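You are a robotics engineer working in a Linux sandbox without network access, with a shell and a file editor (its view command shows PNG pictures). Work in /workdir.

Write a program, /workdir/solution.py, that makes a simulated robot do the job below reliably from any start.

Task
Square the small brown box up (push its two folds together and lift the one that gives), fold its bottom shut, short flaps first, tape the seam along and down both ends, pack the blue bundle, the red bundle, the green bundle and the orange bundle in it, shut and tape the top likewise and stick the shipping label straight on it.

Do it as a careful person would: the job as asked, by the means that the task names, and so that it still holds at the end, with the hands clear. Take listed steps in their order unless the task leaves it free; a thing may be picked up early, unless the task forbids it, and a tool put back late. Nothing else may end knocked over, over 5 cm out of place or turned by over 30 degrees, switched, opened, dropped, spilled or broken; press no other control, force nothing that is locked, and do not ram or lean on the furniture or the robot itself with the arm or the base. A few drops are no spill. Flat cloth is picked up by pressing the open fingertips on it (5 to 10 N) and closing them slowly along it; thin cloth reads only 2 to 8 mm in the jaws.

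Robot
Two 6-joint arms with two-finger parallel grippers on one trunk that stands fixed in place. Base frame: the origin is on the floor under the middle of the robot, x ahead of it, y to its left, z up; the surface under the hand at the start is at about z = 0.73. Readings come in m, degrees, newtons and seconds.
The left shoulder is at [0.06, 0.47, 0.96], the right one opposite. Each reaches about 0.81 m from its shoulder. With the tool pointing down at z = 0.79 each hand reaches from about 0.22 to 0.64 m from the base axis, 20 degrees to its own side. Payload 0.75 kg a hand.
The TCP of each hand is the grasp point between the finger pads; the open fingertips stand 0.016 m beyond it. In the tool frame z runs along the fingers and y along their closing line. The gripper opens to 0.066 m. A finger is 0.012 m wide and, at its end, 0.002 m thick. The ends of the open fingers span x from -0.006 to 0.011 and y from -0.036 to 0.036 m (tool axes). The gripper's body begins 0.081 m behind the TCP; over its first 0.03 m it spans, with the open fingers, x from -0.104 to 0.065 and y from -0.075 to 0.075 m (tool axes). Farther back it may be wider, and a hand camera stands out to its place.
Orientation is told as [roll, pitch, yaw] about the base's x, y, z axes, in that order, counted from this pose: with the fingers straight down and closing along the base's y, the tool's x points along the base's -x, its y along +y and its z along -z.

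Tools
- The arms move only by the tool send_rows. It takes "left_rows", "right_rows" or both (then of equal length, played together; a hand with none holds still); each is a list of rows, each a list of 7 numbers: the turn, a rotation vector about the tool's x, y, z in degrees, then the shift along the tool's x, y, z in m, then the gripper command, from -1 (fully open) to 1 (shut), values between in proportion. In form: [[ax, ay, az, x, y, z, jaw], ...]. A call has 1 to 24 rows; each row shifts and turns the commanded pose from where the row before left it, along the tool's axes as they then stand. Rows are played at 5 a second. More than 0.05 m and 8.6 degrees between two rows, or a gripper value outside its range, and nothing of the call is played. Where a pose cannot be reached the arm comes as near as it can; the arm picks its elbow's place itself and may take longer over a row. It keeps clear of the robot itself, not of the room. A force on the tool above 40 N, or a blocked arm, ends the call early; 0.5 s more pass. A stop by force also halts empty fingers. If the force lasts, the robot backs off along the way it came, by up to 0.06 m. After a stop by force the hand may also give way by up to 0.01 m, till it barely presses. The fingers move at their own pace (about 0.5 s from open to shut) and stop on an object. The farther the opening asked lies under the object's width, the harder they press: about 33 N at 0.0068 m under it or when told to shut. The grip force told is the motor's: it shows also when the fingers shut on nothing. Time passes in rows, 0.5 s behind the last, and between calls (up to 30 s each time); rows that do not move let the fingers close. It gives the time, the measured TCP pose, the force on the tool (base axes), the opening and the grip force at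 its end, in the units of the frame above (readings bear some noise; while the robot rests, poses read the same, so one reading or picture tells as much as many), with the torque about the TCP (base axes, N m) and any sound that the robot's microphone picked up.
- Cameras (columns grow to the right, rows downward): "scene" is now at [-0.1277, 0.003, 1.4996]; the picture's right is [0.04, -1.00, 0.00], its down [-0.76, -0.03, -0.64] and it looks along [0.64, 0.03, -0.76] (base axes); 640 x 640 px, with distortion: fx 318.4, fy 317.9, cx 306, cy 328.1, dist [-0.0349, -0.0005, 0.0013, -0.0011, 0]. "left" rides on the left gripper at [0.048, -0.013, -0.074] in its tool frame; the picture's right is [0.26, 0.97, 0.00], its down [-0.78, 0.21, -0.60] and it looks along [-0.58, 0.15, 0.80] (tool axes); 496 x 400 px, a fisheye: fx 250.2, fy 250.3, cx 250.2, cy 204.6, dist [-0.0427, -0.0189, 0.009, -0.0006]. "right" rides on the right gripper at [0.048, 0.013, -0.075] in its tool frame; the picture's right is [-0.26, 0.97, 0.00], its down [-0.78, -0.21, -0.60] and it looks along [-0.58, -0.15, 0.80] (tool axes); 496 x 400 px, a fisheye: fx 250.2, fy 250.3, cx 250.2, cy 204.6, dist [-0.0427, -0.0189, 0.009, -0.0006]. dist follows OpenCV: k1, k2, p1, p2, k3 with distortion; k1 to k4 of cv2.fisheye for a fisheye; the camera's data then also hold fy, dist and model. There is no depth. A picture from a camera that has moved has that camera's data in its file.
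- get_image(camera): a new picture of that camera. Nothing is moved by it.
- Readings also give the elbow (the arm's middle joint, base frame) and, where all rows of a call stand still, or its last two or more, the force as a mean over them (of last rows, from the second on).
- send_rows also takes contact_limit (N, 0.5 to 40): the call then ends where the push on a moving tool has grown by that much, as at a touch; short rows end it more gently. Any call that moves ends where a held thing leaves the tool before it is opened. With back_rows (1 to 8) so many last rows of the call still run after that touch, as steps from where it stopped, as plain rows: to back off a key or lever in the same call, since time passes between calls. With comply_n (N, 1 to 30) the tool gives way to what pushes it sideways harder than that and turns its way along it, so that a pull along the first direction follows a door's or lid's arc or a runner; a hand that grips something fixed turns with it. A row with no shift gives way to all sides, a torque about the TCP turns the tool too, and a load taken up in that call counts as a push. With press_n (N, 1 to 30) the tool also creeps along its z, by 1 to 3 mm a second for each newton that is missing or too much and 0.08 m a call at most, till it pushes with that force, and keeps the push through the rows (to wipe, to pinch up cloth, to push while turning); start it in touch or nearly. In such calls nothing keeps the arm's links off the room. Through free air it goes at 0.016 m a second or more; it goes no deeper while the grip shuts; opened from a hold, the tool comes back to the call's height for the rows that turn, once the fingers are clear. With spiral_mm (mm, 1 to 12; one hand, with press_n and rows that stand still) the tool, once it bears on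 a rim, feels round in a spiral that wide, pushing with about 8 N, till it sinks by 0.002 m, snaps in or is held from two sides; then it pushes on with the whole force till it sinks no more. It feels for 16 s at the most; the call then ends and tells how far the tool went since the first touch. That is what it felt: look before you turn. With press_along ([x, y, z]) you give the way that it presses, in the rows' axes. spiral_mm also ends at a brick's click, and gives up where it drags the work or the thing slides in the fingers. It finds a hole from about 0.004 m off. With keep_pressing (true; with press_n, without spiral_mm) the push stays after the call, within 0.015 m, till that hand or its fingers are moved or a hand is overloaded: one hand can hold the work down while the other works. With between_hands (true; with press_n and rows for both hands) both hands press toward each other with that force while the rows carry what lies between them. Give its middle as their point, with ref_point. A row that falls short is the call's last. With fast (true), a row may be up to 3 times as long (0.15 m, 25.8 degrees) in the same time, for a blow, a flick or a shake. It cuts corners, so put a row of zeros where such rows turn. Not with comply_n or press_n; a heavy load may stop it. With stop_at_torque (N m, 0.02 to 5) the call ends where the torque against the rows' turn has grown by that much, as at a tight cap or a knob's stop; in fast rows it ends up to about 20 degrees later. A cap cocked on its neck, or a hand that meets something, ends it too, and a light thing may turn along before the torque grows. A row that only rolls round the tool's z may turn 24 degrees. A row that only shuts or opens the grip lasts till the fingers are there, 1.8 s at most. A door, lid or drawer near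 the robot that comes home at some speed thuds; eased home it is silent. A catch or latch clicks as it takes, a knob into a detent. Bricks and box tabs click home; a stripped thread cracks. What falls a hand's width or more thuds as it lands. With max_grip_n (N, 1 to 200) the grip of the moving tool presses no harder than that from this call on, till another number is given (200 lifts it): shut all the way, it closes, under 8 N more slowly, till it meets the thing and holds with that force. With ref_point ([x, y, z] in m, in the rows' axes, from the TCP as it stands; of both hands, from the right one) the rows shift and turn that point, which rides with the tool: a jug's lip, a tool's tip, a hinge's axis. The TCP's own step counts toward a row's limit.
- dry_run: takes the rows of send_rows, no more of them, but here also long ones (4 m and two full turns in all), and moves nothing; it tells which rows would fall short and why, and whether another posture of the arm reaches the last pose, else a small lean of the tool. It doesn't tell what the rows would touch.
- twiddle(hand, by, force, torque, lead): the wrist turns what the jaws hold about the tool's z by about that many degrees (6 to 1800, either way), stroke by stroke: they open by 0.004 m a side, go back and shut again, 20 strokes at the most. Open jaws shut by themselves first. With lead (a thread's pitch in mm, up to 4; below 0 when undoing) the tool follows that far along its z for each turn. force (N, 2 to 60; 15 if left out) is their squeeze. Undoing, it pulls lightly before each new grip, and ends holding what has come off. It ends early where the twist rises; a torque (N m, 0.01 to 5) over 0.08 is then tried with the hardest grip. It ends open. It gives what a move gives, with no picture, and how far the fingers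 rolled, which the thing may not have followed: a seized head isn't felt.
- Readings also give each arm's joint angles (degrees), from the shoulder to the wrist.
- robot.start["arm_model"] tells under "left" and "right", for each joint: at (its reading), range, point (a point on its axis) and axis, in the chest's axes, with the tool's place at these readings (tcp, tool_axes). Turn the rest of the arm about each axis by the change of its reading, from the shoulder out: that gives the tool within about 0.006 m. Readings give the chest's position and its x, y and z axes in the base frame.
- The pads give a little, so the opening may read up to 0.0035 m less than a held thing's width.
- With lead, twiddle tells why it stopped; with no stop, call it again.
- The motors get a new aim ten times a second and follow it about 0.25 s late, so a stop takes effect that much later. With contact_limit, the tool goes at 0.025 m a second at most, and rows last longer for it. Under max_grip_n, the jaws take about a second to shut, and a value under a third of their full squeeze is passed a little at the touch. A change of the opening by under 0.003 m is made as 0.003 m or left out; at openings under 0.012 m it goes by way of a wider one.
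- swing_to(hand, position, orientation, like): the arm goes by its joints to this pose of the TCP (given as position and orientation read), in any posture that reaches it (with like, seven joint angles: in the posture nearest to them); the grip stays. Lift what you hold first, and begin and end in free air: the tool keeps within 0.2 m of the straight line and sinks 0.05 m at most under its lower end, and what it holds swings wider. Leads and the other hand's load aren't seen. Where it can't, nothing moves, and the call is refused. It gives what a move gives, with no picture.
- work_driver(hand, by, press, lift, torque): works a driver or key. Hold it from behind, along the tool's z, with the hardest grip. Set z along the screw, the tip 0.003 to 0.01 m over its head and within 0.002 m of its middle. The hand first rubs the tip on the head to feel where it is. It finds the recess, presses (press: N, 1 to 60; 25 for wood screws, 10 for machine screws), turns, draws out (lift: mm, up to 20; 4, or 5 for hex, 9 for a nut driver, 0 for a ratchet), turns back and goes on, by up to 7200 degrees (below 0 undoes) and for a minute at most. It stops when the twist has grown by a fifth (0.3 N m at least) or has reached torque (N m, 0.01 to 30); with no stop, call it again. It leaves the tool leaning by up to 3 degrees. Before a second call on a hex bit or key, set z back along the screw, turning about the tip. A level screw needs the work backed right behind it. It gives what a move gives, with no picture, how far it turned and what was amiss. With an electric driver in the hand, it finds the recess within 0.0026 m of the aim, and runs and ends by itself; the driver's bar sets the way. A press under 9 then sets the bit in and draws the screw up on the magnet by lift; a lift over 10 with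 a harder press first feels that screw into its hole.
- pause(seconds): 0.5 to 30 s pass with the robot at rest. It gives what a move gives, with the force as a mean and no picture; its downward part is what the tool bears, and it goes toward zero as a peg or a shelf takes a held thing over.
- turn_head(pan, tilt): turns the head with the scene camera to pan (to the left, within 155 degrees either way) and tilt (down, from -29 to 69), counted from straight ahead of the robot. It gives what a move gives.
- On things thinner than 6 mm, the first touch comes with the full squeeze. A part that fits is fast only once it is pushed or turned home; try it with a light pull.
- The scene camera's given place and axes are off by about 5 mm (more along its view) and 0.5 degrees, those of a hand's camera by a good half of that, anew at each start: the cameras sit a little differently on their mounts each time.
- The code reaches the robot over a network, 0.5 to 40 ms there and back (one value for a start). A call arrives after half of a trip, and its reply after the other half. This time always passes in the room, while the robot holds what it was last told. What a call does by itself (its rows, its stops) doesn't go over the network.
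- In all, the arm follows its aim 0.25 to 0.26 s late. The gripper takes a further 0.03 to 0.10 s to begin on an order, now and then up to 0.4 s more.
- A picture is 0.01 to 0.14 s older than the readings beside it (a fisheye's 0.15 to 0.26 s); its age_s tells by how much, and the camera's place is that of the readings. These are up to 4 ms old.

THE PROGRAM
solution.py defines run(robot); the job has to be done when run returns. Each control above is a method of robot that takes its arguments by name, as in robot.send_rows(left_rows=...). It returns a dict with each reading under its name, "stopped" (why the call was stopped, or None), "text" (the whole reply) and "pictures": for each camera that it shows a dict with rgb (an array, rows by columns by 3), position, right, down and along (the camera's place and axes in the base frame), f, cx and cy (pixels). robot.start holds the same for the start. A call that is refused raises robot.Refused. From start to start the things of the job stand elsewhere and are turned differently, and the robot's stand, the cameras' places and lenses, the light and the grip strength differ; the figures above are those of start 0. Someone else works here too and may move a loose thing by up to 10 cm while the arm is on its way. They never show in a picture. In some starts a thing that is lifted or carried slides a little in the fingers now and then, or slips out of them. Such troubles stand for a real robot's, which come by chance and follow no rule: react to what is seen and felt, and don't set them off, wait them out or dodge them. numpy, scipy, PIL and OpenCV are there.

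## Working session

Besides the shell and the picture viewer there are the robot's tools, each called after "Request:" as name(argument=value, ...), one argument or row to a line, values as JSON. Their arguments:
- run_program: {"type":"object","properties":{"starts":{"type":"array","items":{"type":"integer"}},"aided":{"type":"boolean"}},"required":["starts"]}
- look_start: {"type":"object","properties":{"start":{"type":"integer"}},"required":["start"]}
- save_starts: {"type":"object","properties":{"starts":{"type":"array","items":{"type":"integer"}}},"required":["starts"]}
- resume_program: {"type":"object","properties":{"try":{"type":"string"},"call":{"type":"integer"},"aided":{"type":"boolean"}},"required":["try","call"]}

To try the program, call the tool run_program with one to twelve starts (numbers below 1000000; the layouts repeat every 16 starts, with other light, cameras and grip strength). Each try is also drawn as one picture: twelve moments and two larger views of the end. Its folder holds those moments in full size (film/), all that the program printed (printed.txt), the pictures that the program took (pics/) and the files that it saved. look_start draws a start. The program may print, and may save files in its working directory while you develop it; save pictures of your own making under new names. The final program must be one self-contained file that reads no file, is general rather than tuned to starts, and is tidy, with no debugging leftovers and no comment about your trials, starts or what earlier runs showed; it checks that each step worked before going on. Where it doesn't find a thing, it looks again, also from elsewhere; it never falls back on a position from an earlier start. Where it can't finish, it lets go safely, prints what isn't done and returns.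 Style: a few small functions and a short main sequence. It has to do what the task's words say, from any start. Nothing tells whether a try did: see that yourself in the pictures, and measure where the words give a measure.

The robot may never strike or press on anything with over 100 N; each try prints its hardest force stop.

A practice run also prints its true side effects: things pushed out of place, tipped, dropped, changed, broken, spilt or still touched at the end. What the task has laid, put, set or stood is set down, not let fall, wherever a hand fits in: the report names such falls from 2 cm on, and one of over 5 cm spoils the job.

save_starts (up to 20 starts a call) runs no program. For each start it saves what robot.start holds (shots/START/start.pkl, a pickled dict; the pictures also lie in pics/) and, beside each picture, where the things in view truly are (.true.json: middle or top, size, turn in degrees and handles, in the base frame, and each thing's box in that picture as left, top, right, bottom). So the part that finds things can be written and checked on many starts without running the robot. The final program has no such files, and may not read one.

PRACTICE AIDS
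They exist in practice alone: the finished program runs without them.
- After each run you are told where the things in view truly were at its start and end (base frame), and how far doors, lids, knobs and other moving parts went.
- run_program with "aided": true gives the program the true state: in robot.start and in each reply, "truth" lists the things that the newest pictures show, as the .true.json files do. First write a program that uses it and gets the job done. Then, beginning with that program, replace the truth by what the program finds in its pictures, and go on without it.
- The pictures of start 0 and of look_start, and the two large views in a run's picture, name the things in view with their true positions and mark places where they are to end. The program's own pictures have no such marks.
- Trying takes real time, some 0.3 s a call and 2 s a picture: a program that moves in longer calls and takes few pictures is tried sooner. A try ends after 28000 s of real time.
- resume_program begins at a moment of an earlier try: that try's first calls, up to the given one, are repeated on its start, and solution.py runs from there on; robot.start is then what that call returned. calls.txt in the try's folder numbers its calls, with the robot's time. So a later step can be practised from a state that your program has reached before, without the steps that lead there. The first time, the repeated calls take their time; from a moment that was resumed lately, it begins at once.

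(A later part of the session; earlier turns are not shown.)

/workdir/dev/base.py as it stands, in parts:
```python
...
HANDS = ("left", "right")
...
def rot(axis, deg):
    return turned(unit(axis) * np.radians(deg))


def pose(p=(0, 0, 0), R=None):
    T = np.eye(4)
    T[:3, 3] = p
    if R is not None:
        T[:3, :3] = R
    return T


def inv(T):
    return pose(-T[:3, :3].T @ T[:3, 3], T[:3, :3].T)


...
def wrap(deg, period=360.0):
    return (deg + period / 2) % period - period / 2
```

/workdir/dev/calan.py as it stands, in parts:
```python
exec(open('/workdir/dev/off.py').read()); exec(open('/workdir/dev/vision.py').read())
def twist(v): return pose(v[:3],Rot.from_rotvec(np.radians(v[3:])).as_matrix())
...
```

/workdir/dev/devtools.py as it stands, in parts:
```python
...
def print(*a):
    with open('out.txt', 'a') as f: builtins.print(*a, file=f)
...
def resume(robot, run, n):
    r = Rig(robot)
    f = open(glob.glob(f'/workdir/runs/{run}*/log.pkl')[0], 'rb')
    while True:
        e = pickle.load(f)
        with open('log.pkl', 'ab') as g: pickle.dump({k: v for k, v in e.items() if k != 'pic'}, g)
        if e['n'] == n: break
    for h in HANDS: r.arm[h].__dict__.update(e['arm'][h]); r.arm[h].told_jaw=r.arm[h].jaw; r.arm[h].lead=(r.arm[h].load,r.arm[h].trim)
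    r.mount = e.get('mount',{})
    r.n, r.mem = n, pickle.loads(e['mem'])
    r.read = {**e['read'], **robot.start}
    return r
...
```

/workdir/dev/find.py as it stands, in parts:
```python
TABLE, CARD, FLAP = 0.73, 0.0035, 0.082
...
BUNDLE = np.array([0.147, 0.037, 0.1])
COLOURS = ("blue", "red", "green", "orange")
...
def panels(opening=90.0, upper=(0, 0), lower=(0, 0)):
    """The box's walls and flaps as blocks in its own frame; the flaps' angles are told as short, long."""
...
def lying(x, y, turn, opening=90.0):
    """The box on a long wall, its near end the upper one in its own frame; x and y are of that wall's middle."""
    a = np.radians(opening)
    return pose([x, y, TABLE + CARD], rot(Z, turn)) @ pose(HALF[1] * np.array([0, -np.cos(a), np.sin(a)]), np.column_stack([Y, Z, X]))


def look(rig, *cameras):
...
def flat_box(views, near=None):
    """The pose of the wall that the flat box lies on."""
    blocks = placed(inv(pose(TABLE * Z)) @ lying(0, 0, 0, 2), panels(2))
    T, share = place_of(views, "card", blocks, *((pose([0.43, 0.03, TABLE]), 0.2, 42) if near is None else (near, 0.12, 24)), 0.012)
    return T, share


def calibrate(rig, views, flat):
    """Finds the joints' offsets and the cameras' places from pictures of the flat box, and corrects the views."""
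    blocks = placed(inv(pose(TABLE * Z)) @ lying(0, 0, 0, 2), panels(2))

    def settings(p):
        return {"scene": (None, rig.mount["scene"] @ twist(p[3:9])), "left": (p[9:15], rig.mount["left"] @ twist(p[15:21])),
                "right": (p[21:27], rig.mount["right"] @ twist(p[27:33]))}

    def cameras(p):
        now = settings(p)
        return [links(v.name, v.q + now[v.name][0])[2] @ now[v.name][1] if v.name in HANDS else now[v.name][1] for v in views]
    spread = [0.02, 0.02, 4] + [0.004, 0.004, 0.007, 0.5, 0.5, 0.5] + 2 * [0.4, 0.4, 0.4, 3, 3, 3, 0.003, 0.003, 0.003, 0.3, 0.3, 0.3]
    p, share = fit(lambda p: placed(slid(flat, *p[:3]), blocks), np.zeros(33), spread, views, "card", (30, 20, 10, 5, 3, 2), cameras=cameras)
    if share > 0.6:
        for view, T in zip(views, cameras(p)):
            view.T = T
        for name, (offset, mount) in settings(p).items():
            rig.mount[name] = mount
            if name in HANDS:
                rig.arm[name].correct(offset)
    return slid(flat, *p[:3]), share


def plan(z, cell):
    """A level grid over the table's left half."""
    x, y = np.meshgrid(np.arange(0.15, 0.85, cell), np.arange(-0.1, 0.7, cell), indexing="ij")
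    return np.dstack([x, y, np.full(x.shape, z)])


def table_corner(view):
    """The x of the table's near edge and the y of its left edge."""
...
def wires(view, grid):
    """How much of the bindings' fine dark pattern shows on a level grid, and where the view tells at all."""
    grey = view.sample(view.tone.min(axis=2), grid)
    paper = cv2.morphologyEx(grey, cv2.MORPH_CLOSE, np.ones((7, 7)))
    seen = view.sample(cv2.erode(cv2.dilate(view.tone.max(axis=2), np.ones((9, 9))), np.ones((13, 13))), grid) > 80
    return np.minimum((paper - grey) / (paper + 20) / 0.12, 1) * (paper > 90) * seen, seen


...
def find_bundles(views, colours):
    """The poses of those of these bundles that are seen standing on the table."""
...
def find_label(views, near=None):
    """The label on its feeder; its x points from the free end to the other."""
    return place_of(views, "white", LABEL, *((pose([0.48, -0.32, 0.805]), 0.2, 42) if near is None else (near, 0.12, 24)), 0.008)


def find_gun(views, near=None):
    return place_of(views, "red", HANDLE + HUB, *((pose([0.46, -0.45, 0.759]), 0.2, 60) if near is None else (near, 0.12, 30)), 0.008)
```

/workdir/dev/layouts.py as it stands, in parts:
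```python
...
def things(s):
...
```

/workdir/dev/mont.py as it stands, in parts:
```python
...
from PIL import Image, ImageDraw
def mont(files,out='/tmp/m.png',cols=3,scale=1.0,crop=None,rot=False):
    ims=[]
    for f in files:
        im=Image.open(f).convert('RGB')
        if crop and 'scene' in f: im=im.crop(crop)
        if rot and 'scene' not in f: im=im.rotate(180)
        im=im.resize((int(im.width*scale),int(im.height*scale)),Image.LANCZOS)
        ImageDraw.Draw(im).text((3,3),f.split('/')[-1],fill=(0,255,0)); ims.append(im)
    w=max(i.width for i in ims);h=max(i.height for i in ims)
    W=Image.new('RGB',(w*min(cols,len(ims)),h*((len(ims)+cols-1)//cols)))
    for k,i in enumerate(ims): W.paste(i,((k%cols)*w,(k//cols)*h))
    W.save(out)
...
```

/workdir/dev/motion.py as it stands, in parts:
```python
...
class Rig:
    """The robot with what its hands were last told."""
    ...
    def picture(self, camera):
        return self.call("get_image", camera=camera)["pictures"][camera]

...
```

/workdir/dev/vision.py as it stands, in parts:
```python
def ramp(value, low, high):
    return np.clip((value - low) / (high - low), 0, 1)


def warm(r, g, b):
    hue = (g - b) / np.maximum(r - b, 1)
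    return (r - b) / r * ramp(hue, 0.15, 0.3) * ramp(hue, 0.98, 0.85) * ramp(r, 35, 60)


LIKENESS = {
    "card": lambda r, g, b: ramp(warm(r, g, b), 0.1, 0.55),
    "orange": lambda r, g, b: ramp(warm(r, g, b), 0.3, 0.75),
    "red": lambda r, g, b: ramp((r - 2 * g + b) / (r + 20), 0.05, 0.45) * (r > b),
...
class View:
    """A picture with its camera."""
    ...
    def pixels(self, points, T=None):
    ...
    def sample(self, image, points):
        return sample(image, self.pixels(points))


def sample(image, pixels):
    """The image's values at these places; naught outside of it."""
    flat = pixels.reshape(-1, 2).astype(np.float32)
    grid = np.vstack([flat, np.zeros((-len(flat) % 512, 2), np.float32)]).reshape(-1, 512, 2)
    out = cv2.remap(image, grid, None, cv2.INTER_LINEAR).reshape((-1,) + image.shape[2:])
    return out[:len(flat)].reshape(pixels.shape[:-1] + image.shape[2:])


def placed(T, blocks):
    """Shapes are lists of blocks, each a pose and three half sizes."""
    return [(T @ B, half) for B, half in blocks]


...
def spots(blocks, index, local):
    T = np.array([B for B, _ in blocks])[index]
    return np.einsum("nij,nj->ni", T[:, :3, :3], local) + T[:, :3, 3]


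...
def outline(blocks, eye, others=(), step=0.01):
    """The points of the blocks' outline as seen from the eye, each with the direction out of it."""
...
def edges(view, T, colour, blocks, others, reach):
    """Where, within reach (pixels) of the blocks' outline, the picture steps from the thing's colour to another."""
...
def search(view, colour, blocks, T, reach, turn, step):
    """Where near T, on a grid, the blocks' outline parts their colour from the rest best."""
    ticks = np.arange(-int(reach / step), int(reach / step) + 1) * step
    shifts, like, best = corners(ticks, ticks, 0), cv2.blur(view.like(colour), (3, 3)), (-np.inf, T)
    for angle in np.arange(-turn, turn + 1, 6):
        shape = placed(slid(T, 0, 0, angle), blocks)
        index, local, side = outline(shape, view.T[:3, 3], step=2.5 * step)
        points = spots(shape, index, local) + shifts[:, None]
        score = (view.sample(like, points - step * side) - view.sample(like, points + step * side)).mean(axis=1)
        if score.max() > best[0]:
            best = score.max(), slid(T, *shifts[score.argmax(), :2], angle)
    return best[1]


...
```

Request:
run_program(
  starts=[0,3,10,11,12,25],
  aided=true,
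)

```text
start 0: the program ran to its end; ended at 38 s after 41 calls; force stops 0; side effects: none; picture: runs/068_start0/film.png
truly, at the start (base frame, m): small brown box middle [0.374, -0.004, 0.732], turned -67.0 degrees; blue bundle middle [0.308, 0.216, 0.78], turned -81.0 degrees; small brown box inside top [0.324, -0.025, 0.816], turned -67.0 degrees; red bundle middle [0.46, 0.269, 0.78], turned 17.0 degrees; green bundle middle [0.622, 0.327, 0.78], turned 106.0 degrees; orange bundle middle [0.476, 0.171, 0.78], turned -3.0 degrees; shipping label middle [0.463, -0.37, 0.805], turned -90.0 degrees; small brown box left wall middle [0.364, 0.022, 0.739], turned to 2.0 degrees (shut 90.0, open 0.0); small brown box left bottom flap middle [0.273, -0.017, 0.739], turned to 0.0 degrees (shut 90.0, open 0.0); small brown box front bottom flap middle [0.28, -0.044, 0.732], turned to 0.0 degrees (shut 90.0, open 0.0); small brown box back wall middle [0.439, -0.155, 0.741], turned to 178.0 degrees (shut 90.0, open 0.0); small brown box back bottom flap middle [0.345, -0.196, 0.741], turned to 0.0 degrees (shut 90.0, open 0.0); small brown box left top flap middle [0.454, 0.061, 0.739], turned to 0.0 degrees (shut 90.0, open 0.0); small brown box front top flap middle [0.469, 0.037, 0.732], turned to 0.0 degrees (shut 90.0, open 0.0); small brown box back top flap middle [0.534, -0.115, 0.741], turned to 0.0 degrees (shut 90.0, open 0.0); leaflet middle [0.71, -0.115, 0.863], turned -88.0 degrees
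truly, at the end (base frame, m): small brown box middle [0.374, -0.004, 0.732], turned -67.0 degrees; blue bundle middle [0.308, 0.216, 0.78], turned -81.0 degrees; small brown box inside top [0.324, -0.025, 0.816], turned -67.0 degrees; red bundle middle [0.46, 0.269, 0.78], turned 17.0 degrees; green bundle middle [0.622, 0.327, 0.78], turned 106.0 degrees; orange bundle middle [0.476, 0.171, 0.78], turned -3.0 degrees; shipping label middle [0.463, -0.37, 0.805], turned -90.0 degrees; red tape gun middle [0.459, -0.576, 0.759], turned 20.0 degrees; label feeder middle [0.489, -0.37, 0.767], turned -90.0 degrees; small brown box right bottom flap middle [0.359, -0.219, 0.735], turned to -0.0 degrees (shut 90.0, open 0.0); small brown box back bottom flap middle [0.345, -0.196, 0.741], turned to 0.0 degrees (shut 90.0, open 0.0)
truly, parts that move: small brown box left wall turns from 90 (shut) to 0 (open) degrees: 2 at the start, 2 to 2 on the way, 2 at the end; small brown box left bottom flap turns from 90 (shut) to 0 (open) degrees: 0 at the start, 0 to 0 on the way, 0 at the end; small brown box front bottom flap turns from 90 (shut) to 0 (open) degrees: 0 at the start, 0 to 0 on the way, 0 at the end; small brown box back wall turns from 90 (shut) to 0 (open) degrees: 178 at the start, 178 to 178 on the way, 178 at the end; small brown box back bottom flap turns from 90 (shut) to 0 (open) degrees: 0 at the start, 0 to 0 on the way, 0 at the end; small brown box left top flap turns from 90 (shut) to 0 (open) degrees: 0 at the start, 0 to 0 on the way, 0 at the end; small brown box front top flap turns from 90 (shut) to 0 (open) degrees: 0 at the start, 0 to 0 on the way, 0 at the end; small brown box back top flap turns from 90 (shut) to 0 (open) degrees: 0 at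 the start, 0 to 0 on the way, 0 at the end

start 3: the program ran to its end; ended at 39 s after 41 calls; force stops 0; side effects: none; picture: runs/068_start3/film.png
truly, at the start (base frame, m): small brown box middle [0.446, 0.072, 0.732], turned -90.0 degrees; blue bundle middle [0.28, 0.12, 0.78], turned 89.0 degrees; small brown box inside top [0.391, 0.072, 0.816], turned -90.0 degrees; red bundle middle [0.352, 0.299, 0.78], turned -39.0 degrees; green bundle middle [0.505, 0.282, 0.78], turned -95.0 degrees; orange bundle middle [0.636, 0.353, 0.78], turned -141.0 degrees; shipping label middle [0.391, -0.267, 0.805], turned -105.0 degrees; small brown box back bottom flap middle [0.343, -0.092, 0.741], turned to 0.0 degrees (shut 90.0, open 0.0); small brown box back wall middle [0.446, -0.092, 0.741], turned to 178.0 degrees (shut 90.0, open 0.0); small brown box front bottom flap middle [0.343, 0.072, 0.732], turned to 0.0 degrees (shut 90.0, open 0.0); small brown box left bottom flap middle [0.347, 0.1, 0.739], turned to 0.0 degrees (shut 90.0, open 0.0); label feeder middle [0.416, -0.274, 0.767], turned -105.0 degrees; small brown box left wall middle [0.446, 0.1, 0.739], turned to 2.0 degrees (shut 90.0, open 0.0); small brown box back top flap middle [0.549, -0.092, 0.741], turned to 0.0 degrees (shut 90.0, open 0.0); small brown box front top flap middle [0.549, 0.072, 0.732], turned to 0.0 degrees (shut 90.0, open 0.0); small brown box left top flap middle [0.545, 0.1, 0.739], turned to 0.0 degrees (shut 90.0, open 0.0)
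truly, at the end (base frame, m): small brown box middle [0.446, 0.072, 0.732], turned -90.0 degrees; blue bundle middle [0.28, 0.12, 0.78], turned 89.0 degrees; small brown box inside top [0.391, 0.072, 0.816], turned -90.0 degrees; red bundle middle [0.352, 0.299, 0.78], turned -39.0 degrees; green bundle middle [0.505, 0.282, 0.78], turned -95.0 degrees; orange bundle middle [0.636, 0.353, 0.78], turned -141.0 degrees; shipping label middle [0.391, -0.267, 0.805], turned -105.0 degrees; red tape gun middle [0.514, -0.432, 0.759], turned 2.0 degrees; label feeder middle [0.416, -0.274, 0.767], turned -105.0 degrees
truly, parts that move: small brown box back bottom flap turns from 90 (shut) to 0 (open) degrees: 0 at the start, 0 to 0 on the way, 0 at the end; small brown box back wall turns from 90 (shut) to 0 (open) degrees: 178 at the start, 178 to 178 on the way, 178 at the end; small brown box front bottom flap turns from 90 (shut) to 0 (open) degrees: 0 at the start, 0 to 0 on the way, 0 at the end; small brown box left bottom flap turns from 90 (shut) to 0 (open) degrees: 0 at the start, 0 to 0 on the way, 0 at the end; small brown box left wall turns from 90 (shut) to 0 (open) degrees: 2 at the start, 2 to 2 on the way, 2 at the end; small brown box back top flap turns from 90 (shut) to 0 (open) degrees: 0 at the start, 0 to 0 on the way, 0 at the end; small brown box front top flap turns from 90 (shut) to 0 (open) degrees: 0 at the start, 0 to 0 on the way, 0 at the end; small brown box left top flap turns from 90 (shut) to 0 (open) degrees: 0 at the start, 0 to 0 on the way, 0 at the end

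start 10: the program ran to its end; ended at 38 s after 41 calls; force stops 0; side effects: none; picture: runs/068_start10/film.png
truly, at the start (base frame, m): blue bundle middle [0.375, 0.277, 0.78], turned -120.0 degrees; small brown box inside top [0.4, -0.02, 0.816], turned -89.0 degrees; red bundle middle [0.466, 0.21, 0.78], turned -91.0 degrees; green bundle middle [0.533, 0.315, 0.78], turned -88.0 degrees; orange bundle middle [0.688, 0.216, 0.78], turned 59.0 degrees; shipping label middle [0.546, -0.38, 0.805], turned -83.0 degrees; small brown box back bottom flap middle [0.355, -0.185, 0.741], turned to 0.0 degrees (shut 90.0, open 0.0); small brown box front bottom flap middle [0.352, -0.021, 0.732], turned to 0.0 degrees (shut 90.0, open 0.0); small brown box left bottom flap middle [0.356, 0.007, 0.739], turned to 0.0 degrees (shut 90.0, open 0.0); small brown box back wall middle [0.457, -0.184, 0.741], turned to 178.0 degrees (shut 90.0, open 0.0); small brown box left wall middle [0.454, 0.009, 0.739], turned to 2.0 degrees (shut 90.0, open 0.0); small brown box back top flap middle [0.56, -0.182, 0.741], turned to 0.0 degrees (shut 90.0, open 0.0); small brown box front top flap middle [0.557, -0.018, 0.732], turned to 0.0 degrees (shut 90.0, open 0.0); small brown box left top flap middle [0.553, 0.01, 0.739], turned to 0.0 degrees (shut 90.0, open 0.0); label feeder middle [0.571, -0.377, 0.767], turned -83.0 degrees
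truly, at the end (base frame, m): small brown box middle [0.455, -0.019, 0.732], turned -89.0 degrees; blue bundle middle [0.375, 0.277, 0.78], turned -120.0 degrees; small brown box inside top [0.4, -0.02, 0.816], turned -89.0 degrees; red bundle middle [0.466, 0.21, 0.78], turned -91.0 degrees; green bundle middle [0.533, 0.315, 0.78], turned -88.0 degrees; orange bundle middle [0.688, 0.216, 0.78], turned 59.0 degrees; shipping label middle [0.546, -0.38, 0.805], turned -83.0 degrees; label feeder middle [0.571, -0.377, 0.767], turned -83.0 degrees; red tape gun middle [0.572, -0.584, 0.759], turned -4.0 degrees; small brown box right bottom flap middle [0.359, -0.213, 0.735], turned to -0.0 degrees (shut 90.0, open 0.0); small brown box right wall middle [0.458, -0.212, 0.735], turned to 2.0 degrees (shut 90.0, open 0.0); small brown box back bottom flap middle [0.355, -0.185, 0.741], turned to 0.0 degrees (shut 90.0, open 0.0); small brown box back wall middle [0.457, -0.184, 0.741], turned to 178.0 degrees (shut 90.0, open 0.0)
truly, parts that move: small brown box back bottom flap turns from 90 (shut) to 0 (open) degrees: 0 at the start, 0 to 0 on the way, 0 at the end; small brown box front bottom flap turns from 90 (shut) to 0 (open) degrees: 0 at the start, 0 to 0 on the way, 0 at the end; small brown box left bottom flap turns from 90 (shut) to 0 (open) degrees: 0 at the start, 0 to 0 on the way, 0 at the end; small brown box back wall turns from 90 (shut) to 0 (open) degrees: 178 at the start, 178 to 178 on the way, 178 at the end; small brown box left wall turns from 90 (shut) to 0 (open) degrees: 2 at the start, 2 to 2 on the way, 2 at the end; small brown box back top flap turns from 90 (shut) to 0 (open) degrees: 0 at the start, 0 to 0 on the way, 0 at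 the end; small brown box front top flap turns from 90 (shut) to 0 (open) degrees: 0 at the start, 0 to 0 on the way, 0 at the end; small brown box left top flap turns from 90 (shut) to 0 (open) degrees: 0 at the start, 0 to 0 on the way, 0 at the end

start 11: the program ran to its end; ended at 39 s after 41 calls; force stops 0; side effects: none; picture: runs/068_start11/film.png
truly, at the start (base frame, m): blue bundle middle [0.311, 0.423, 0.78], turned 71.0 degrees; small brown box inside top [0.395, 0.153, 0.816], turned -91.0 degrees; red bundle middle [0.414, 0.355, 0.78], turned -113.0 degrees; green bundle middle [0.507, 0.4, 0.78], turned -96.0 degrees; orange bundle middle [0.643, 0.45, 0.78], turned 106.0 degrees; shipping label middle [0.534, -0.215, 0.805], turned -87.0 degrees; small brown box back bottom flap middle [0.345, -0.012, 0.741], turned to 0.0 degrees (shut 90.0, open 0.0); small brown box front bottom flap middle [0.347, 0.153, 0.732], turned to 0.0 degrees (shut 90.0, open 0.0); small brown box left bottom flap middle [0.352, 0.181, 0.739], turned to 0.0 degrees (shut 90.0, open 0.0); small brown box back wall middle [0.447, -0.013, 0.741], turned to 178.0 degrees (shut 90.0, open 0.0); small brown box left wall middle [0.45, 0.179, 0.739], turned to 2.0 degrees (shut 90.0, open 0.0); small brown box back top flap middle [0.55, -0.015, 0.741], turned to 0.0 degrees (shut 90.0, open 0.0); small brown box front top flap middle [0.553, 0.15, 0.732], turned to 0.0 degrees (shut 90.0, open 0.0); small brown box left top flap middle [0.549, 0.178, 0.739], turned to 0.0 degrees (shut 90.0, open 0.0); label feeder middle [0.56, -0.214, 0.767], turned -87.0 degrees
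truly, at the end (base frame, m): small brown box middle [0.45, 0.152, 0.732], turned -91.0 degrees; blue bundle middle [0.311, 0.423, 0.78], turned 71.0 degrees; small brown box inside top [0.395, 0.153, 0.816], turned -91.0 degrees; red bundle middle [0.414, 0.355, 0.78], turned -113.0 degrees; green bundle middle [0.507, 0.4, 0.78], turned -96.0 degrees; orange bundle middle [0.643, 0.45, 0.78], turned 106.0 degrees; shipping label middle [0.534, -0.215, 0.805], turned -87.0 degrees; red tape gun middle [0.452, -0.393, 0.759], turned -6.0 degrees; small brown box left bottom flap middle [0.352, 0.181, 0.739], turned to 0.0 degrees (shut 90.0, open 0.0); small brown box left wall middle [0.45, 0.179, 0.739], turned to 2.0 degrees (shut 90.0, open 0.0); label feeder middle [0.56, -0.214, 0.767], turned -87.0 degrees; small brown box front bottom flap middle [0.347, 0.153, 0.732], turned to 0.0 degrees (shut 90.0, open 0.0)
truly, parts that move: small brown box back bottom flap turns from 90 (shut) to 0 (open) degrees: 0 at the start, 0 to 0 on the way, 0 at the end; small brown box front bottom flap turns from 90 (shut) to 0 (open) degrees: 0 at the start, 0 to 0 on the way, 0 at the end; small brown box left bottom flap turns from 90 (shut) to 0 (open) degrees: 0 at the start, 0 to 0 on the way, 0 at the end; small brown box back wall turns from 90 (shut) to 0 (open) degrees: 178 at the start, 178 to 178 on the way, 178 at the end; small brown box left wall turns from 90 (shut) to 0 (open) degrees: 2 at the start, 2 to 2 on the way, 2 at the end; small brown box back top flap turns from 90 (shut) to 0 (open) degrees: 0 at the start, 0 to 0 on the way, 0 at the end; small brown box front top flap turns from 90 (shut) to 0 (open) degrees: 0 at the start, 0 to 0 on the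 way, 0 at the end; small brown box left top flap turns from 90 (shut) to 0 (open) degrees: 0 at the start, 0 to 0 on the way, 0 at the end

start 12: the program ran to its end; ended at 39 s after 41 calls; force stops 0; side effects: none; picture: runs/068_start12/film.png
truly, at the start (base frame, m): blue bundle middle [0.369, 0.331, 0.78], turned -88.0 degrees; small brown box inside top [0.389, 0.087, 0.816], turned -93.0 degrees; red bundle middle [0.458, 0.299, 0.78], turned -104.0 degrees; green bundle middle [0.555, 0.268, 0.78], turned -91.0 degrees; orange bundle middle [0.671, 0.257, 0.78], turned 6.0 degrees; shipping label middle [0.529, -0.334, 0.805], turned -71.0 degrees; small brown box back bottom flap middle [0.333, -0.075, 0.741], turned to 0.0 degrees (shut 90.0, open 0.0); small brown box front bottom flap middle [0.341, 0.089, 0.732], turned to 0.0 degrees (shut 90.0, open 0.0); small brown box left bottom flap middle [0.346, 0.117, 0.739], turned to 0.0 degrees (shut 90.0, open 0.0); small brown box back wall middle [0.435, -0.08, 0.741], turned to 178.0 degrees (shut 90.0, open 0.0); small brown box left wall middle [0.445, 0.112, 0.739], turned to 2.0 degrees (shut 90.0, open 0.0); small brown box back top flap middle [0.538, -0.086, 0.741], turned to 0.0 degrees (shut 90.0, open 0.0); small brown box front top flap middle [0.546, 0.079, 0.732], turned to 0.0 degrees (shut 90.0, open 0.0); small brown box left top flap middle [0.544, 0.107, 0.739], turned to 0.0 degrees (shut 90.0, open 0.0)
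truly, at the end (base frame, m): small brown box middle [0.444, 0.084, 0.732], turned -93.0 degrees; blue bundle middle [0.369, 0.331, 0.78], turned -88.0 degrees; small brown box inside top [0.389, 0.087, 0.816], turned -93.0 degrees; red bundle middle [0.458, 0.299, 0.78], turned -104.0 degrees; green bundle middle [0.555, 0.268, 0.78], turned -91.0 degrees; orange bundle middle [0.671, 0.257, 0.78], turned 6.0 degrees; shipping label middle [0.529, -0.334, 0.805], turned -71.0 degrees; red tape gun middle [0.547, -0.526, 0.759], turned 7.0 degrees; label feeder middle [0.553, -0.326, 0.767], turned -71.0 degrees
truly, parts that move: small brown box back bottom flap turns from 90 (shut) to 0 (open) degrees: 0 at the start, 0 to 0 on the way, 0 at the end; small brown box front bottom flap turns from 90 (shut) to 0 (open) degrees: 0 at the start, 0 to 0 on the way, 0 at the end; small brown box left bottom flap turns from 90 (shut) to 0 (open) degrees: 0 at the start, 0 to 0 on the way, 0 at the end; small brown box back wall turns from 90 (shut) to 0 (open) degrees: 178 at the start, 178 to 178 on the way, 178 at the end; small brown box left wall turns from 90 (shut) to 0 (open) degrees: 2 at the start, 2 to 2 on the way, 2 at the end; small brown box back top flap turns from 90 (shut) to 0 (open) degrees: 0 at the start, 0 to 0 on the way, 0 at the end; small brown box front top flap turns from 90 (shut) to 0 (open) degrees: 0 at the start, 0 to 0 on the way, 0 at the end; small brown box left top flap turns from 90 (shut) to 0 (open) degrees: 0 at the start, 0 to 0 on the way, 0 at the end

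start 25: the program ran to its end; ended at 39 s after 41 calls; force stops 0; side effects: none; picture: runs/068_start25/film.png
truly, at the start (base frame, m): blue bundle middle [0.337, 0.186, 0.78], turned 83.0 degrees; small brown box inside top [0.391, -0.028, 0.816], turned -90.0 degrees; red bundle middle [0.347, 0.302, 0.78], turned 174.0 degrees; green bundle middle [0.429, 0.176, 0.78], turned -106.0 degrees; orange bundle middle [0.631, 0.198, 0.78], turned -156.0 degrees; shipping label middle [0.521, -0.39, 0.805], turned -90.0 degrees; small brown box back bottom flap middle [0.343, -0.192, 0.741], turned to 0.0 degrees (shut 90.0, open 0.0); small brown box front bottom flap middle [0.343, -0.028, 0.732], turned to 0.0 degrees (shut 90.0, open 0.0); small brown box left bottom flap middle [0.347, 0.0, 0.739], turned to 0.0 degrees (shut 90.0, open 0.0); small brown box back wall middle [0.446, -0.192, 0.741], turned to 178.0 degrees (shut 90.0, open 0.0); small brown box left wall middle [0.446, 0.0, 0.739], turned to 2.0 degrees (shut 90.0, open 0.0); small brown box back top flap middle [0.549, -0.192, 0.741], turned to 0.0 degrees (shut 90.0, open 0.0); small brown box left top flap middle [0.545, 0.0, 0.739], turned to 0.0 degrees (shut 90.0, open 0.0); small brown box front top flap middle [0.549, -0.028, 0.732], turned to 0.0 degrees (shut 90.0, open 0.0); label feeder middle [0.547, -0.39, 0.767], turned -90.0 degrees; leaflet middle [0.735, -0.11, 0.863], turned -90.0 degrees
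truly, at the end (base frame, m): small brown box middle [0.446, -0.028, 0.732], turned -90.0 degrees; blue bundle middle [0.337, 0.186, 0.78], turned 83.0 degrees; small brown box inside top [0.391, -0.028, 0.816], turned -90.0 degrees; red bundle middle [0.347, 0.302, 0.78], turned 174.0 degrees; green bundle middle [0.429, 0.176, 0.78], turned -106.0 degrees; orange bundle middle [0.631, 0.198, 0.78], turned -156.0 degrees; shipping label middle [0.521, -0.39, 0.805], turned -90.0 degrees; red tape gun middle [0.45, -0.543, 0.759], turned 5.0 degrees; label feeder middle [0.547, -0.39, 0.767], turned -90.0 degrees; small brown box right bottom flap middle [0.347, -0.22, 0.735], turned to -0.0 degrees (shut 90.0, open 0.0); small brown box right wall middle [0.446, -0.22, 0.735], turned to 2.0 degrees (shut 90.0, open 0.0); small brown box back bottom flap middle [0.343, -0.192, 0.741], turned to 0.0 degrees (shut 90.0, open 0.0); small brown box back wall middle [0.446, -0.192, 0.741], turned to 178.0 degrees (shut 90.0, open 0.0)
truly, parts that move: small brown box back bottom flap turns from 90 (shut) to 0 (open) degrees: 0 at the start, 0 to 0 on the way, 0 at the end; small brown box front bottom flap turns from 90 (shut) to 0 (open) degrees: 0 at the start, 0 to 0 on the way, 0 at the end; small brown box left bottom flap turns from 90 (shut) to 0 (open) degrees: 0 at the start, 0 to 0 on the way, 0 at the end; small brown box back wall turns from 90 (shut) to 0 (open) degrees: 178 at the start, 178 to 178 on the way, 178 at the end; small brown box left wall turns from 90 (shut) to 0 (open) degrees: 2 at the start, 2 to 2 on the way, 2 at the end; small brown box back top flap turns from 90 (shut) to 0 (open) degrees: 0 at the start, 0 to 0 on the way, 0 at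 the end; small brown box left top flap turns from 90 (shut) to 0 (open) degrees: 0 at the start, 0 to 0 on the way, 0 at the end; small brown box front top flap turns from 90 (shut) to 0 (open) degrees: 0 at the start, 0 to 0 on the way, 0 at the end
```

```bash
cd /workdir
cat > dev/off.py <<'E'
# offline helpers
for _p in ['base','motion','vision','find']: exec(open(f'/workdir/dev/{_p}.py').read())
import pickle, glob, time, types
from PIL import Image
np.set_printoptions(precision=4, suppress=True, linewidth=200)
def load(run):
    f=open(sorted(glob.glob(f'/workdir/runs/{run}/log.pkl') or glob.glob(f'/workdir/runs/{run}*/log.pkl'))[0],'rb'); L=[]
    while True:
        try: L.append(pickle.load(f))
        except (EOFError,pickle.UnpicklingError): return L
def sheet(ims,cols=3,out='/tmp/m.png',scale=1):
    ims=[Image.fromarray(np.ascontiguousarray(np.clip(i,0,255).astype(np.uint8))) for i in ims]
    ims=[i.resize((int(i.width*scale),int(i.height*scale)),Image.LANCZOS) for i in ims] if scale!=1 else ims
    w=max(i.width for i in ims);h=max(i.height for i in ims)
    W=Image.new('RGB',(w*min(cols,len(ims)),h*((len(ims)+cols-1)//cols)))
    for k,i in enumerate(ims): W.paste(i,((k%cols)*w,(k//cols)*h))
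    W.save(out)
def view_of(e,rig=None):
    "the View of a logged picture; with the calibration that the run had, or else the rig's"
    if rig is None:
        rig=Rig(types.SimpleNamespace(start={})); rig.mount=dict(e.get('mount',{}))
        for h in HANDS: rig.arm[h].__dict__.update(e['arm'][h])
    rig.read=dict(e['read']); rig.call=lambda name,**k: {'pictures':{e['camera']:e['pic']}}
    v=look(rig,e['camera'])[0]; v.rgb=e['pic']['rgb']; v.n=e['n']; v.rig=rig; v.truth={t['name']:t for t in e['read'].get('truth',[])}
    return v
def raw_views(run,upto=10**9):
    L=[e for e in load(run) if 'pic' in e and e['n']<=upto]; rig=Rig(types.SimpleNamespace(start={}))
    for h in HANDS: rig.arm[h].__dict__.update(L[0]['arm'][h])
    V=[view_of(e,rig) for e in L]; T={}
    for v in V: T.update(v.truth)
    return rig,V,T
def overlay(v,blocks,colour=None,up=1,reach=3,centre=None,size=(496,400),others=()):
    c=np.array(v.rgb.shape[1::-1])/2 if centre is None else v.pixels(np.array(centre)); M=np.array([[up,0,size[0]/2-up*c[0]],[0,up,size[1]/2-up*c[1]]],float)
    if v.fisheye: M=-M+[[0,0,size[0]],[0,0,size[1]]]
    im=cv2.warpAffine(v.rgb,M,size,flags=cv2.INTER_CUBIC); f=lambda p: tuple(np.round((M@[*p,1])*16).astype(int))
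    if blocks:
        i,l,s=outline(blocks,v.T[:3,3],others,step=0.005)
        if len(i):
            for p in v.pixels(spots(blocks,i,l)): cv2.circle(im,f(p),10,(0,255,0),-1,cv2.LINE_AA,4)
        if colour:
            for p in edges(v,v.T,colour,blocks,others,reach)[0][3]: cv2.circle(im,f(p),18,(0,0,255),-1,cv2.LINE_AA,4)
    cv2.putText(im,f"{v.n}{v.name[0]}",(3,16),0,0.6,(0,255,0),2)
    return im
def heading(T): return np.degrees(np.arctan2(T[1, 0], T[0, 0]))
def err(T,t,turn=0,period=360): return f"{np.round((T[:2,3]-t['centre'][:2])*1000).astype(int)}{wrap(heading(T)+turn-t['yaw'],period):+.0f}"
E
cat > dev/see.py <<'E'
exec(open('/workdir/dev/off.py').read())
import sys, argparse
a=argparse.ArgumentParser(); a.add_argument('run'); a.add_argument('-n',default=None); a.add_argument('-c',type=int,default=4); a.add_argument('-s',type=float,default=0.7); a.add_argument('-l',type=int,default=12); a.add_argument('-k',default=None); a.add_argument('-z',type=float,default=1.6); a.add_argument('-p',default='.42,-.03,.86')
a=a.parse_args()
L=[e for e in load(a.run) if 'pic' in e and (a.k is None or e['camera'] in a.k)]
if a.n: L=[e for e in L if e['n'] in eval(a.n)]
ims=[overlay(view_of(e),[],**(dict(up=a.z,centre=eval(a.p)) if e['camera']=='scene' else {})) for e in L[-a.l:]]
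if ims: sheet(ims,a.c,scale=a.s)
E
cat > /tmp/t1.py <<'E'
exec(open('/workdir/dev/off.py').read())
for s in (0,3,10,11,12,25):
    rig,V,T=raw_views(f'068_start{s}'); t0=time.time()
    F,sh=flat_box(V[:1]); t1=time.time(); e0=err(F,T['small brown box'],-90)
    F,sh2=calibrate(rig,V[:-1],F); t2=time.time(); V[-1].T=V[0].T
    print(s,'box',e0,round(sh,2),err(F,T['small brown box'],-90),round(sh2,2),*[np.round(rig.arm[h].offset,1) for h in HANDS],'t',round(t1-t0,1),round(t2-t1,1))
    B=find_bundles([v for v in V[:-1] if v.name!='right'],COLOURS); t3=time.time()
    print('   ',*[k[0]+err(b,T[k+' bundle'],0,180) for k,b in B.items()],'t',round(t3-t2,1),'table',np.round(table_corner(V[0]),3))
    R=[V[0],V[10],V[9]]; L,a=find_label(R); t4=time.time(); G,b=find_gun(R); t5=time.time()
    print('    label',err(L,T['shipping label'],-90),round(a,2),'gun',err(G,T['red tape gun']),round(b,2),'t',round(t4-t3,1),round(t5-t4,1))
    if s==10: sheet([overlay(v,placed(F@inv(pose(TABLE*Z))@lying(0,0,0,2),panels(2)),'card') for v in V],4,scale=.75)
E
python3 /tmp/t1.py
```

```text
0 box [-11   9]-0 0.94 [-6 -1]-0 0.88 [ 0.5  0.  -0.2 -1.   2.2 -0.9] [ 1.2  0.2 -0.  -4.3  1.8 -2.4] t 0.2 0.8
    o[-6 -1]-3 b[-20  -2]+0 r[-18  -1]-8 g[-16  23]+8 t 0.6 table [0.242 0.444]
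    label [-8 -2]+0 0.87 gun [-8 -2]+0 0.78 t 0.1 0.3
3 box [ 2 -7]-1 0.87 [0 1]-0 0.86 [-0.1  0.   0.1 -0.  -0.1 -0.5] [-0.8 -0.3  0.   2.8  0.   0.5] t 0.2 0.8
    o[-6 -3]+3 r[-4  1]+3 b[-14   2]+1 g[-3  8]+2 t 0.5 table [0.246 0.548]
    label [0 1]+1 0.83 gun [-4  2]-0 0.81 t 0.1 0.3
10 box [-91  -3]-2 0.38 [-87  -1]-1 0.28 [0. 0. 0. 0. 0. 0.] [0. 0. 0. 0. 0. 0.] t 0.2 0.7
    b[ 5 -1]+0 g[ 1 -1]-2 r[  4 -18]-11 t 0.5 table [0.298 0.448]
    label [4 3]-0 0.54 gun [0 3]+2 0.63 t 0.1 0.3
11 box [-3  1]+0 1.0 [ 1 -4]-0 0.91 [-2.6 -0.5  0.2  7.8 -1.   0.7] [ 0.2 -0.4  0.4 -0.8 -0.8  2.6] t 0.2 0.7
    b[-13  -5]+1 g[-1 -8]+0 r[-12   3]-1 o[ 1 -4]-1 t 0.5 table [0.25  0.592]
    label [ 1 -1]+1 0.67 gun [-3 -1]-0 0.84 t 0.1 0.3
12 box [2 9]-0 0.97 [-1  0]+0 0.87 [ 0.1 -0.2 -0.1 -0.2  0.6  5.7] [ 0.4  0.1 -0.4 -0.6 -0.1  7.2] t 0.2 0.7
    b[-1 -1]-2 r[-16   7]-1 g[-5  2]-14 t 0.5 table [0.294 0.496]
    label [0 2]+0 0.73 gun [-1  2]+0 0.88 t 0.1 0.3
25 box [-5 -7]-1 0.75 [2 0]+0 0.85 [-1.5 -0.1 -0.   4.  -0.2  0.7] [ 0.3  0.2  0.1 -0.4 -2.  -2.6] t 0.2 0.7
    b[-13   8]+1 r[ 7 -2]+0 g[ 5 10]+1 o[-7 -4]+3 t 0.5 table [0.25  0.444]
    label [4 2]+0 0.79 gun [4 2]+0 0.85 t 0.1 0.3
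```

View /tmp/m.png

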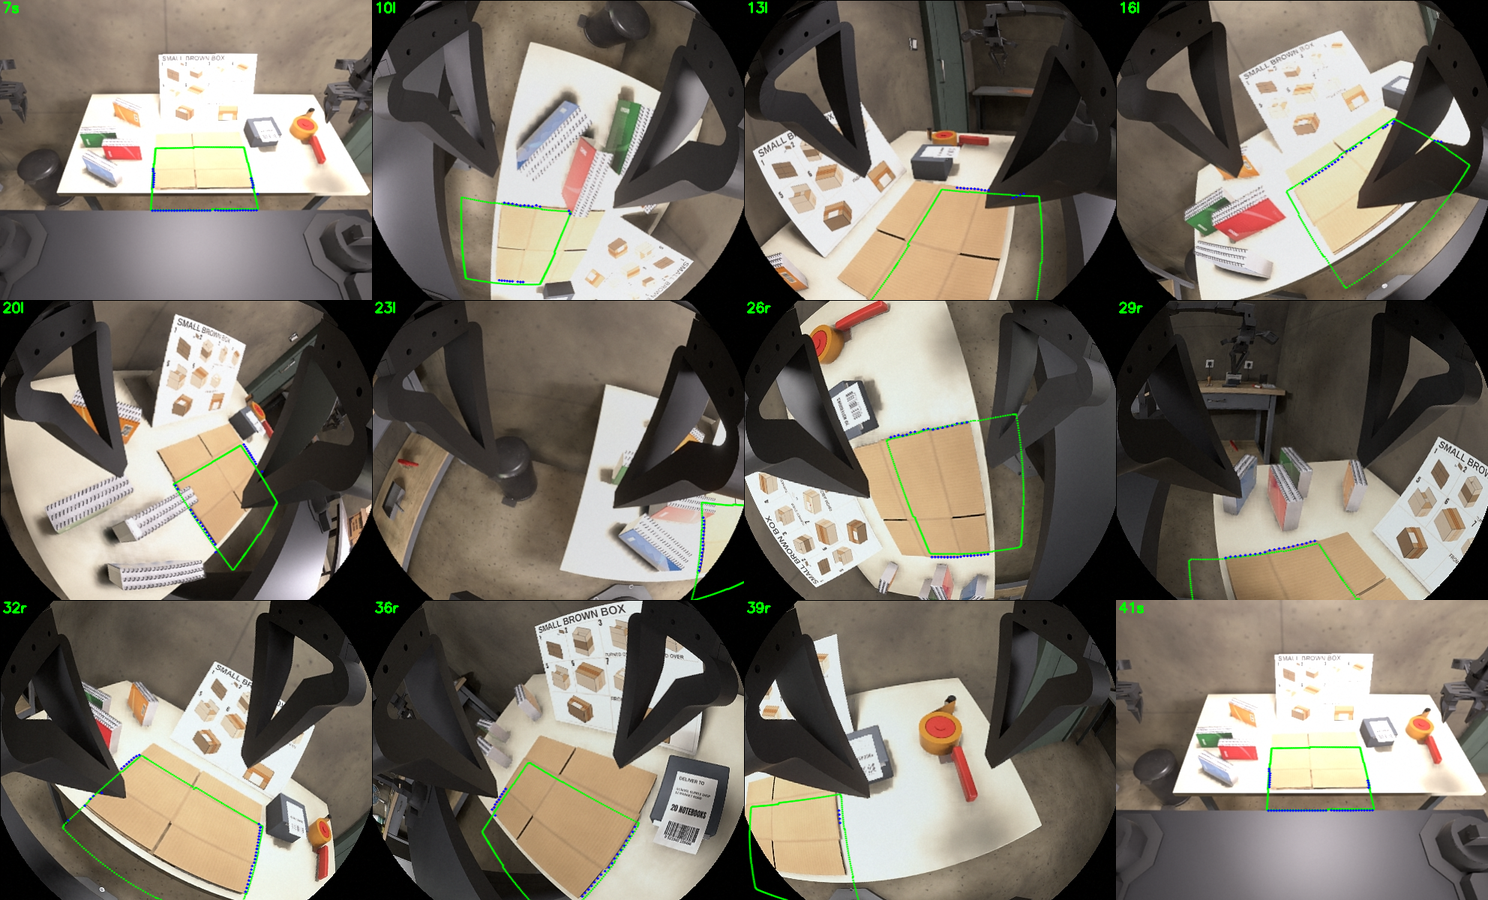

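```bash
cd /workdir; python3 - <<'E'
s=open('dev/vision.py').read()
s=s.replace("    return (r - b) / r * ramp(hue, 0.15, 0.3) * ramp(hue, 0.98, 0.85) * ramp(r, 35, 60)","    return (r - b) / (r + 120) * ramp(hue, 0.15, 0.3) * ramp(hue, 0.98, 0.85)")
s=s.replace("ramp(warm(r, g, b), 0.1, 0.55)","ramp(warm(r, g, b), 0.08, 0.36)").replace("ramp(warm(r, g, b), 0.3, 0.75)","ramp(warm(r, g, b), 0.2, 0.48)")
open('dev/vision.py','w').write(s)
E
cat > /tmp/t1.py <<'E'
exec(open('/workdir/dev/off.py').read())
for s in (0,3,10,11,12,25):
    rig,V,T=raw_views(f'068_start{s}'); t0=time.time()
    F,sh=flat_box(V[:1]); t1=time.time(); e0=err(F,T['small brown box'],-90)
    F,sh2=calibrate(rig,V[:-1],F); t2=time.time(); V[-1].T=V[0].T
    print(s,'box',e0,round(sh,2),err(F,T['small brown box'],-90),round(sh2,2),*[np.round(rig.arm[h].offset,1) for h in HANDS])
    if s==11: 
        bl=placed(F@inv(pose(TABLE*Z))@lying(0,0,0,2),panels(2))
        for k,t in T.items():
            if 'bundle' in k: bl.append((pose(t['centre'],rot(Z,t['yaw'])),BUNDLE/2))
        sheet([overlay(v,bl,'card') for v in V[1:5]+V[6:10]],4,scale=.85)
E
python3 /tmp/t1.py
```

```text
0 box [-11   9]-0 0.93 [-6  0]-0 0.87 [ 0.5  0.  -0.1 -1.   2.2 -0.9] [ 1.2  0.3 -0.  -4.3  1.8 -2.2]
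3 box [ 2 -7]-1 0.87 [0 1]-0 0.85 [-0.1  0.   0.1 -0.  -0.1 -0.5] [-0.8 -0.3  0.   2.8  0.   0.5]
10 box [172 212]-4 0.17 [172 209]-3 0.1 [0. 0. 0. 0. 0. 0.] [0. 0. 0. 0. 0. 0.]
11 box [-3  1]+0 1.0 [ 1 -4]-0 0.92 [-2.6 -0.5  0.2  7.8 -1.   0.7] [ 0.2 -0.4  0.5 -0.8 -0.9  2.7]
12 box [2 9]-0 0.97 [0 2]+0 0.9 [-0.  -0.1 -0.1 -0.2  0.6  5.7] [ 0.4  0.3 -0.5 -0.6 -0.1  7.2]
25 box [-5 -7]-1 0.72 [2 0]+0 0.84 [-1.5 -0.1 -0.   4.  -0.2  0.7] [ 0.3  0.2  0.1 -0.4 -2.  -2.6]
```

View /tmp/m.png

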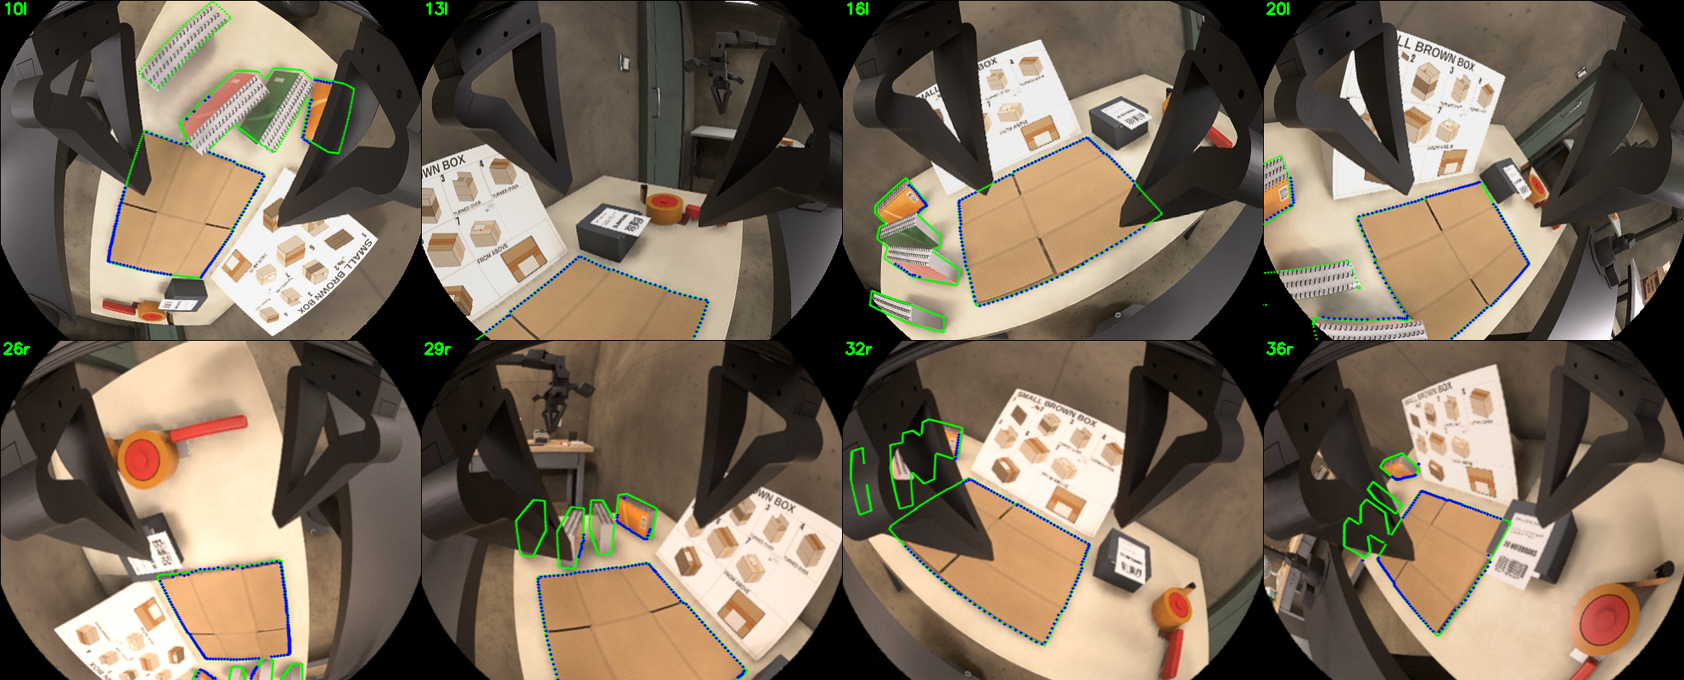

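```bash
cd /workdir; python3 - <<'E'
s=open('dev/vision.py').read()
s=s.replace("        score = (view.sample(like, points - step * side) - view.sample(like, points + step * side)).mean(axis=1)","        score = np.tanh(5 * (view.sample(like, points - step * side) - view.sample(like, points + step * side))).mean(axis=1)")
open('dev/vision.py','w').write(s)
s=open('dev/find.py').read()
s=s.replace("2 * [0.4, 0.4, 0.4, 3, 3, 3,","2 * [1.5, 0.6, 0.6, 4, 3, 4,")
open('dev/find.py','w').write(s)
E
cat > /tmp/t1.py <<'E'
exec(open('/workdir/dev/off.py').read())
S={}
for s in (0,3,10,11,12,25):
    rig,V,T=raw_views(f'068_start{s}'); t0=time.time()
    F,sh=flat_box(V[:1]); t1=time.time(); e0=err(F,T['small brown box'],-90)
    F,sh2=calibrate(rig,V[:-1],F); t2=time.time(); V[-1].T=V[0].T
    print(s,'box',e0,round(sh,2),err(F,T['small brown box'],-90),round(sh2,2),*[np.round(rig.arm[h].offset,1) for h in HANDS])
    R=[V[0],V[10],V[9]]; L,a=find_label(R); G,b=find_gun(R); B=find_bundles([v for v in V[:-1] if v.name!='right'],COLOURS)
    print('    label',err(L,T['shipping label'],-90),round(a,2),'gun',err(G,T['red tape gun']),round(b,2),*[k[0]+err(b,T[k+' bundle'],0,180) for k,b in B.items()])
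    if s in (0,10):
        grid=plan(.83,.002)[30:300,60:330]; S[s]=[]
        for v in V[:2]+V[3:6]:
            im=v.sample(v.tone,grid); w,seen=wires(v,grid); S[s].append(np.vstack([im[::-1,::-1],np.dstack([w*255,w*255,np.maximum(w*255,100*~seen)])[::-1,::-1]]))
sheet(S[0]+S[10],5)
exec(open('/workdir/dev/layouts.py').read().split("if __name__")[0].split('\n',1)[1])
for s in range(32):
    T=things(s); v=View('scene',pickle.load(open(f'shots/{s}/start.pkl','rb'))['pictures']['scene']); F,sh=flat_box([v]); e=np.linalg.norm(F[:2,3]-T['small brown box']['centre'][:2])
    if e>.015 or sh<.7: print(s,err(F,T['small brown box'],-90),round(sh,2))
E
python3 /tmp/t1.py
```

```text
0 box [-11   9]-0 0.94 [-7  0]-0 0.87 [ 0.6 -0.1  0.1 -1.   2.  -0.8] [ 1.4  0.3 -0.  -4.3  1.7 -2.2]
    label [-9  0]+0 0.76 gun [-9  0]+0 0.82 o[-8  1]-6 b[-20  -6]+0 r[-20  -1]-8 g[-20  23]+8
3 box [ 2 -7]-1 0.87 [0 1]-0 0.85 [-0.1  0.1 -0.  -0.  -0.1 -0.6] [-0.9 -0.3 -0.   2.8  0.1  0.5]
    label [0 1]+1 0.77 gun [-4  2]-0 0.81 o[-6 -3]+3 r[-4  1]+3 b[-12   2]+1 g[-1 10]+2
10 box [-4 -3]-1 0.41 [-5  1]+0 0.74 [-0.   0.2 -0.3 -0.3  2.3  2.3] [ 0.7  0.5 -0.6 -1.3  0.9  0.6]
    label [-2  3]+0 0.69 gun [1 2]+0 0.7 g[-11   7]+1 b[-7 -1]+0 r[-6  6]-2
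11 box [-3  1]+0 1.0 [ 2 -2]+0 0.92 [-2.9 -0.5  0.2  7.8 -1.   0.7] [ 0.2 -0.1  0.2 -0.9 -0.8  2.5]
    label [ 2 -1]+1 0.57 gun [ 0 -1]-0 0.7 b[-13  -3]+1 g[-1 -6]+0 r[-10   7]-1 o[ 1 -2]-1
12 box [2 9]-0 0.97 [0 2]+0 0.91 [-0.1 -0.2  0.  -0.2  0.6  5.7] [ 0.4  0.5 -0.7 -0.7 -0.1  7.2]
    label [1 3]+0 0.66 gun [1 2]+0 0.85 b[-1  1]-2 r[-16   9]-1 g[-5  4]-14
25 box [-5 -7]-1 0.73 [3 1]+0 0.84 [-1.6 -0.  -0.1  4.  -0.2  0.7] [ 0.3  0.3 -0.1 -0.4 -1.9 -2.6]
    label [4 2]+0 0.76 gun [5 2]+1 0.83 b[-11   8]+1 r[7 0]+3 g[ 5 10]+1 o[-9 -4]+3
10 [-167  -64]-34 0.16
```

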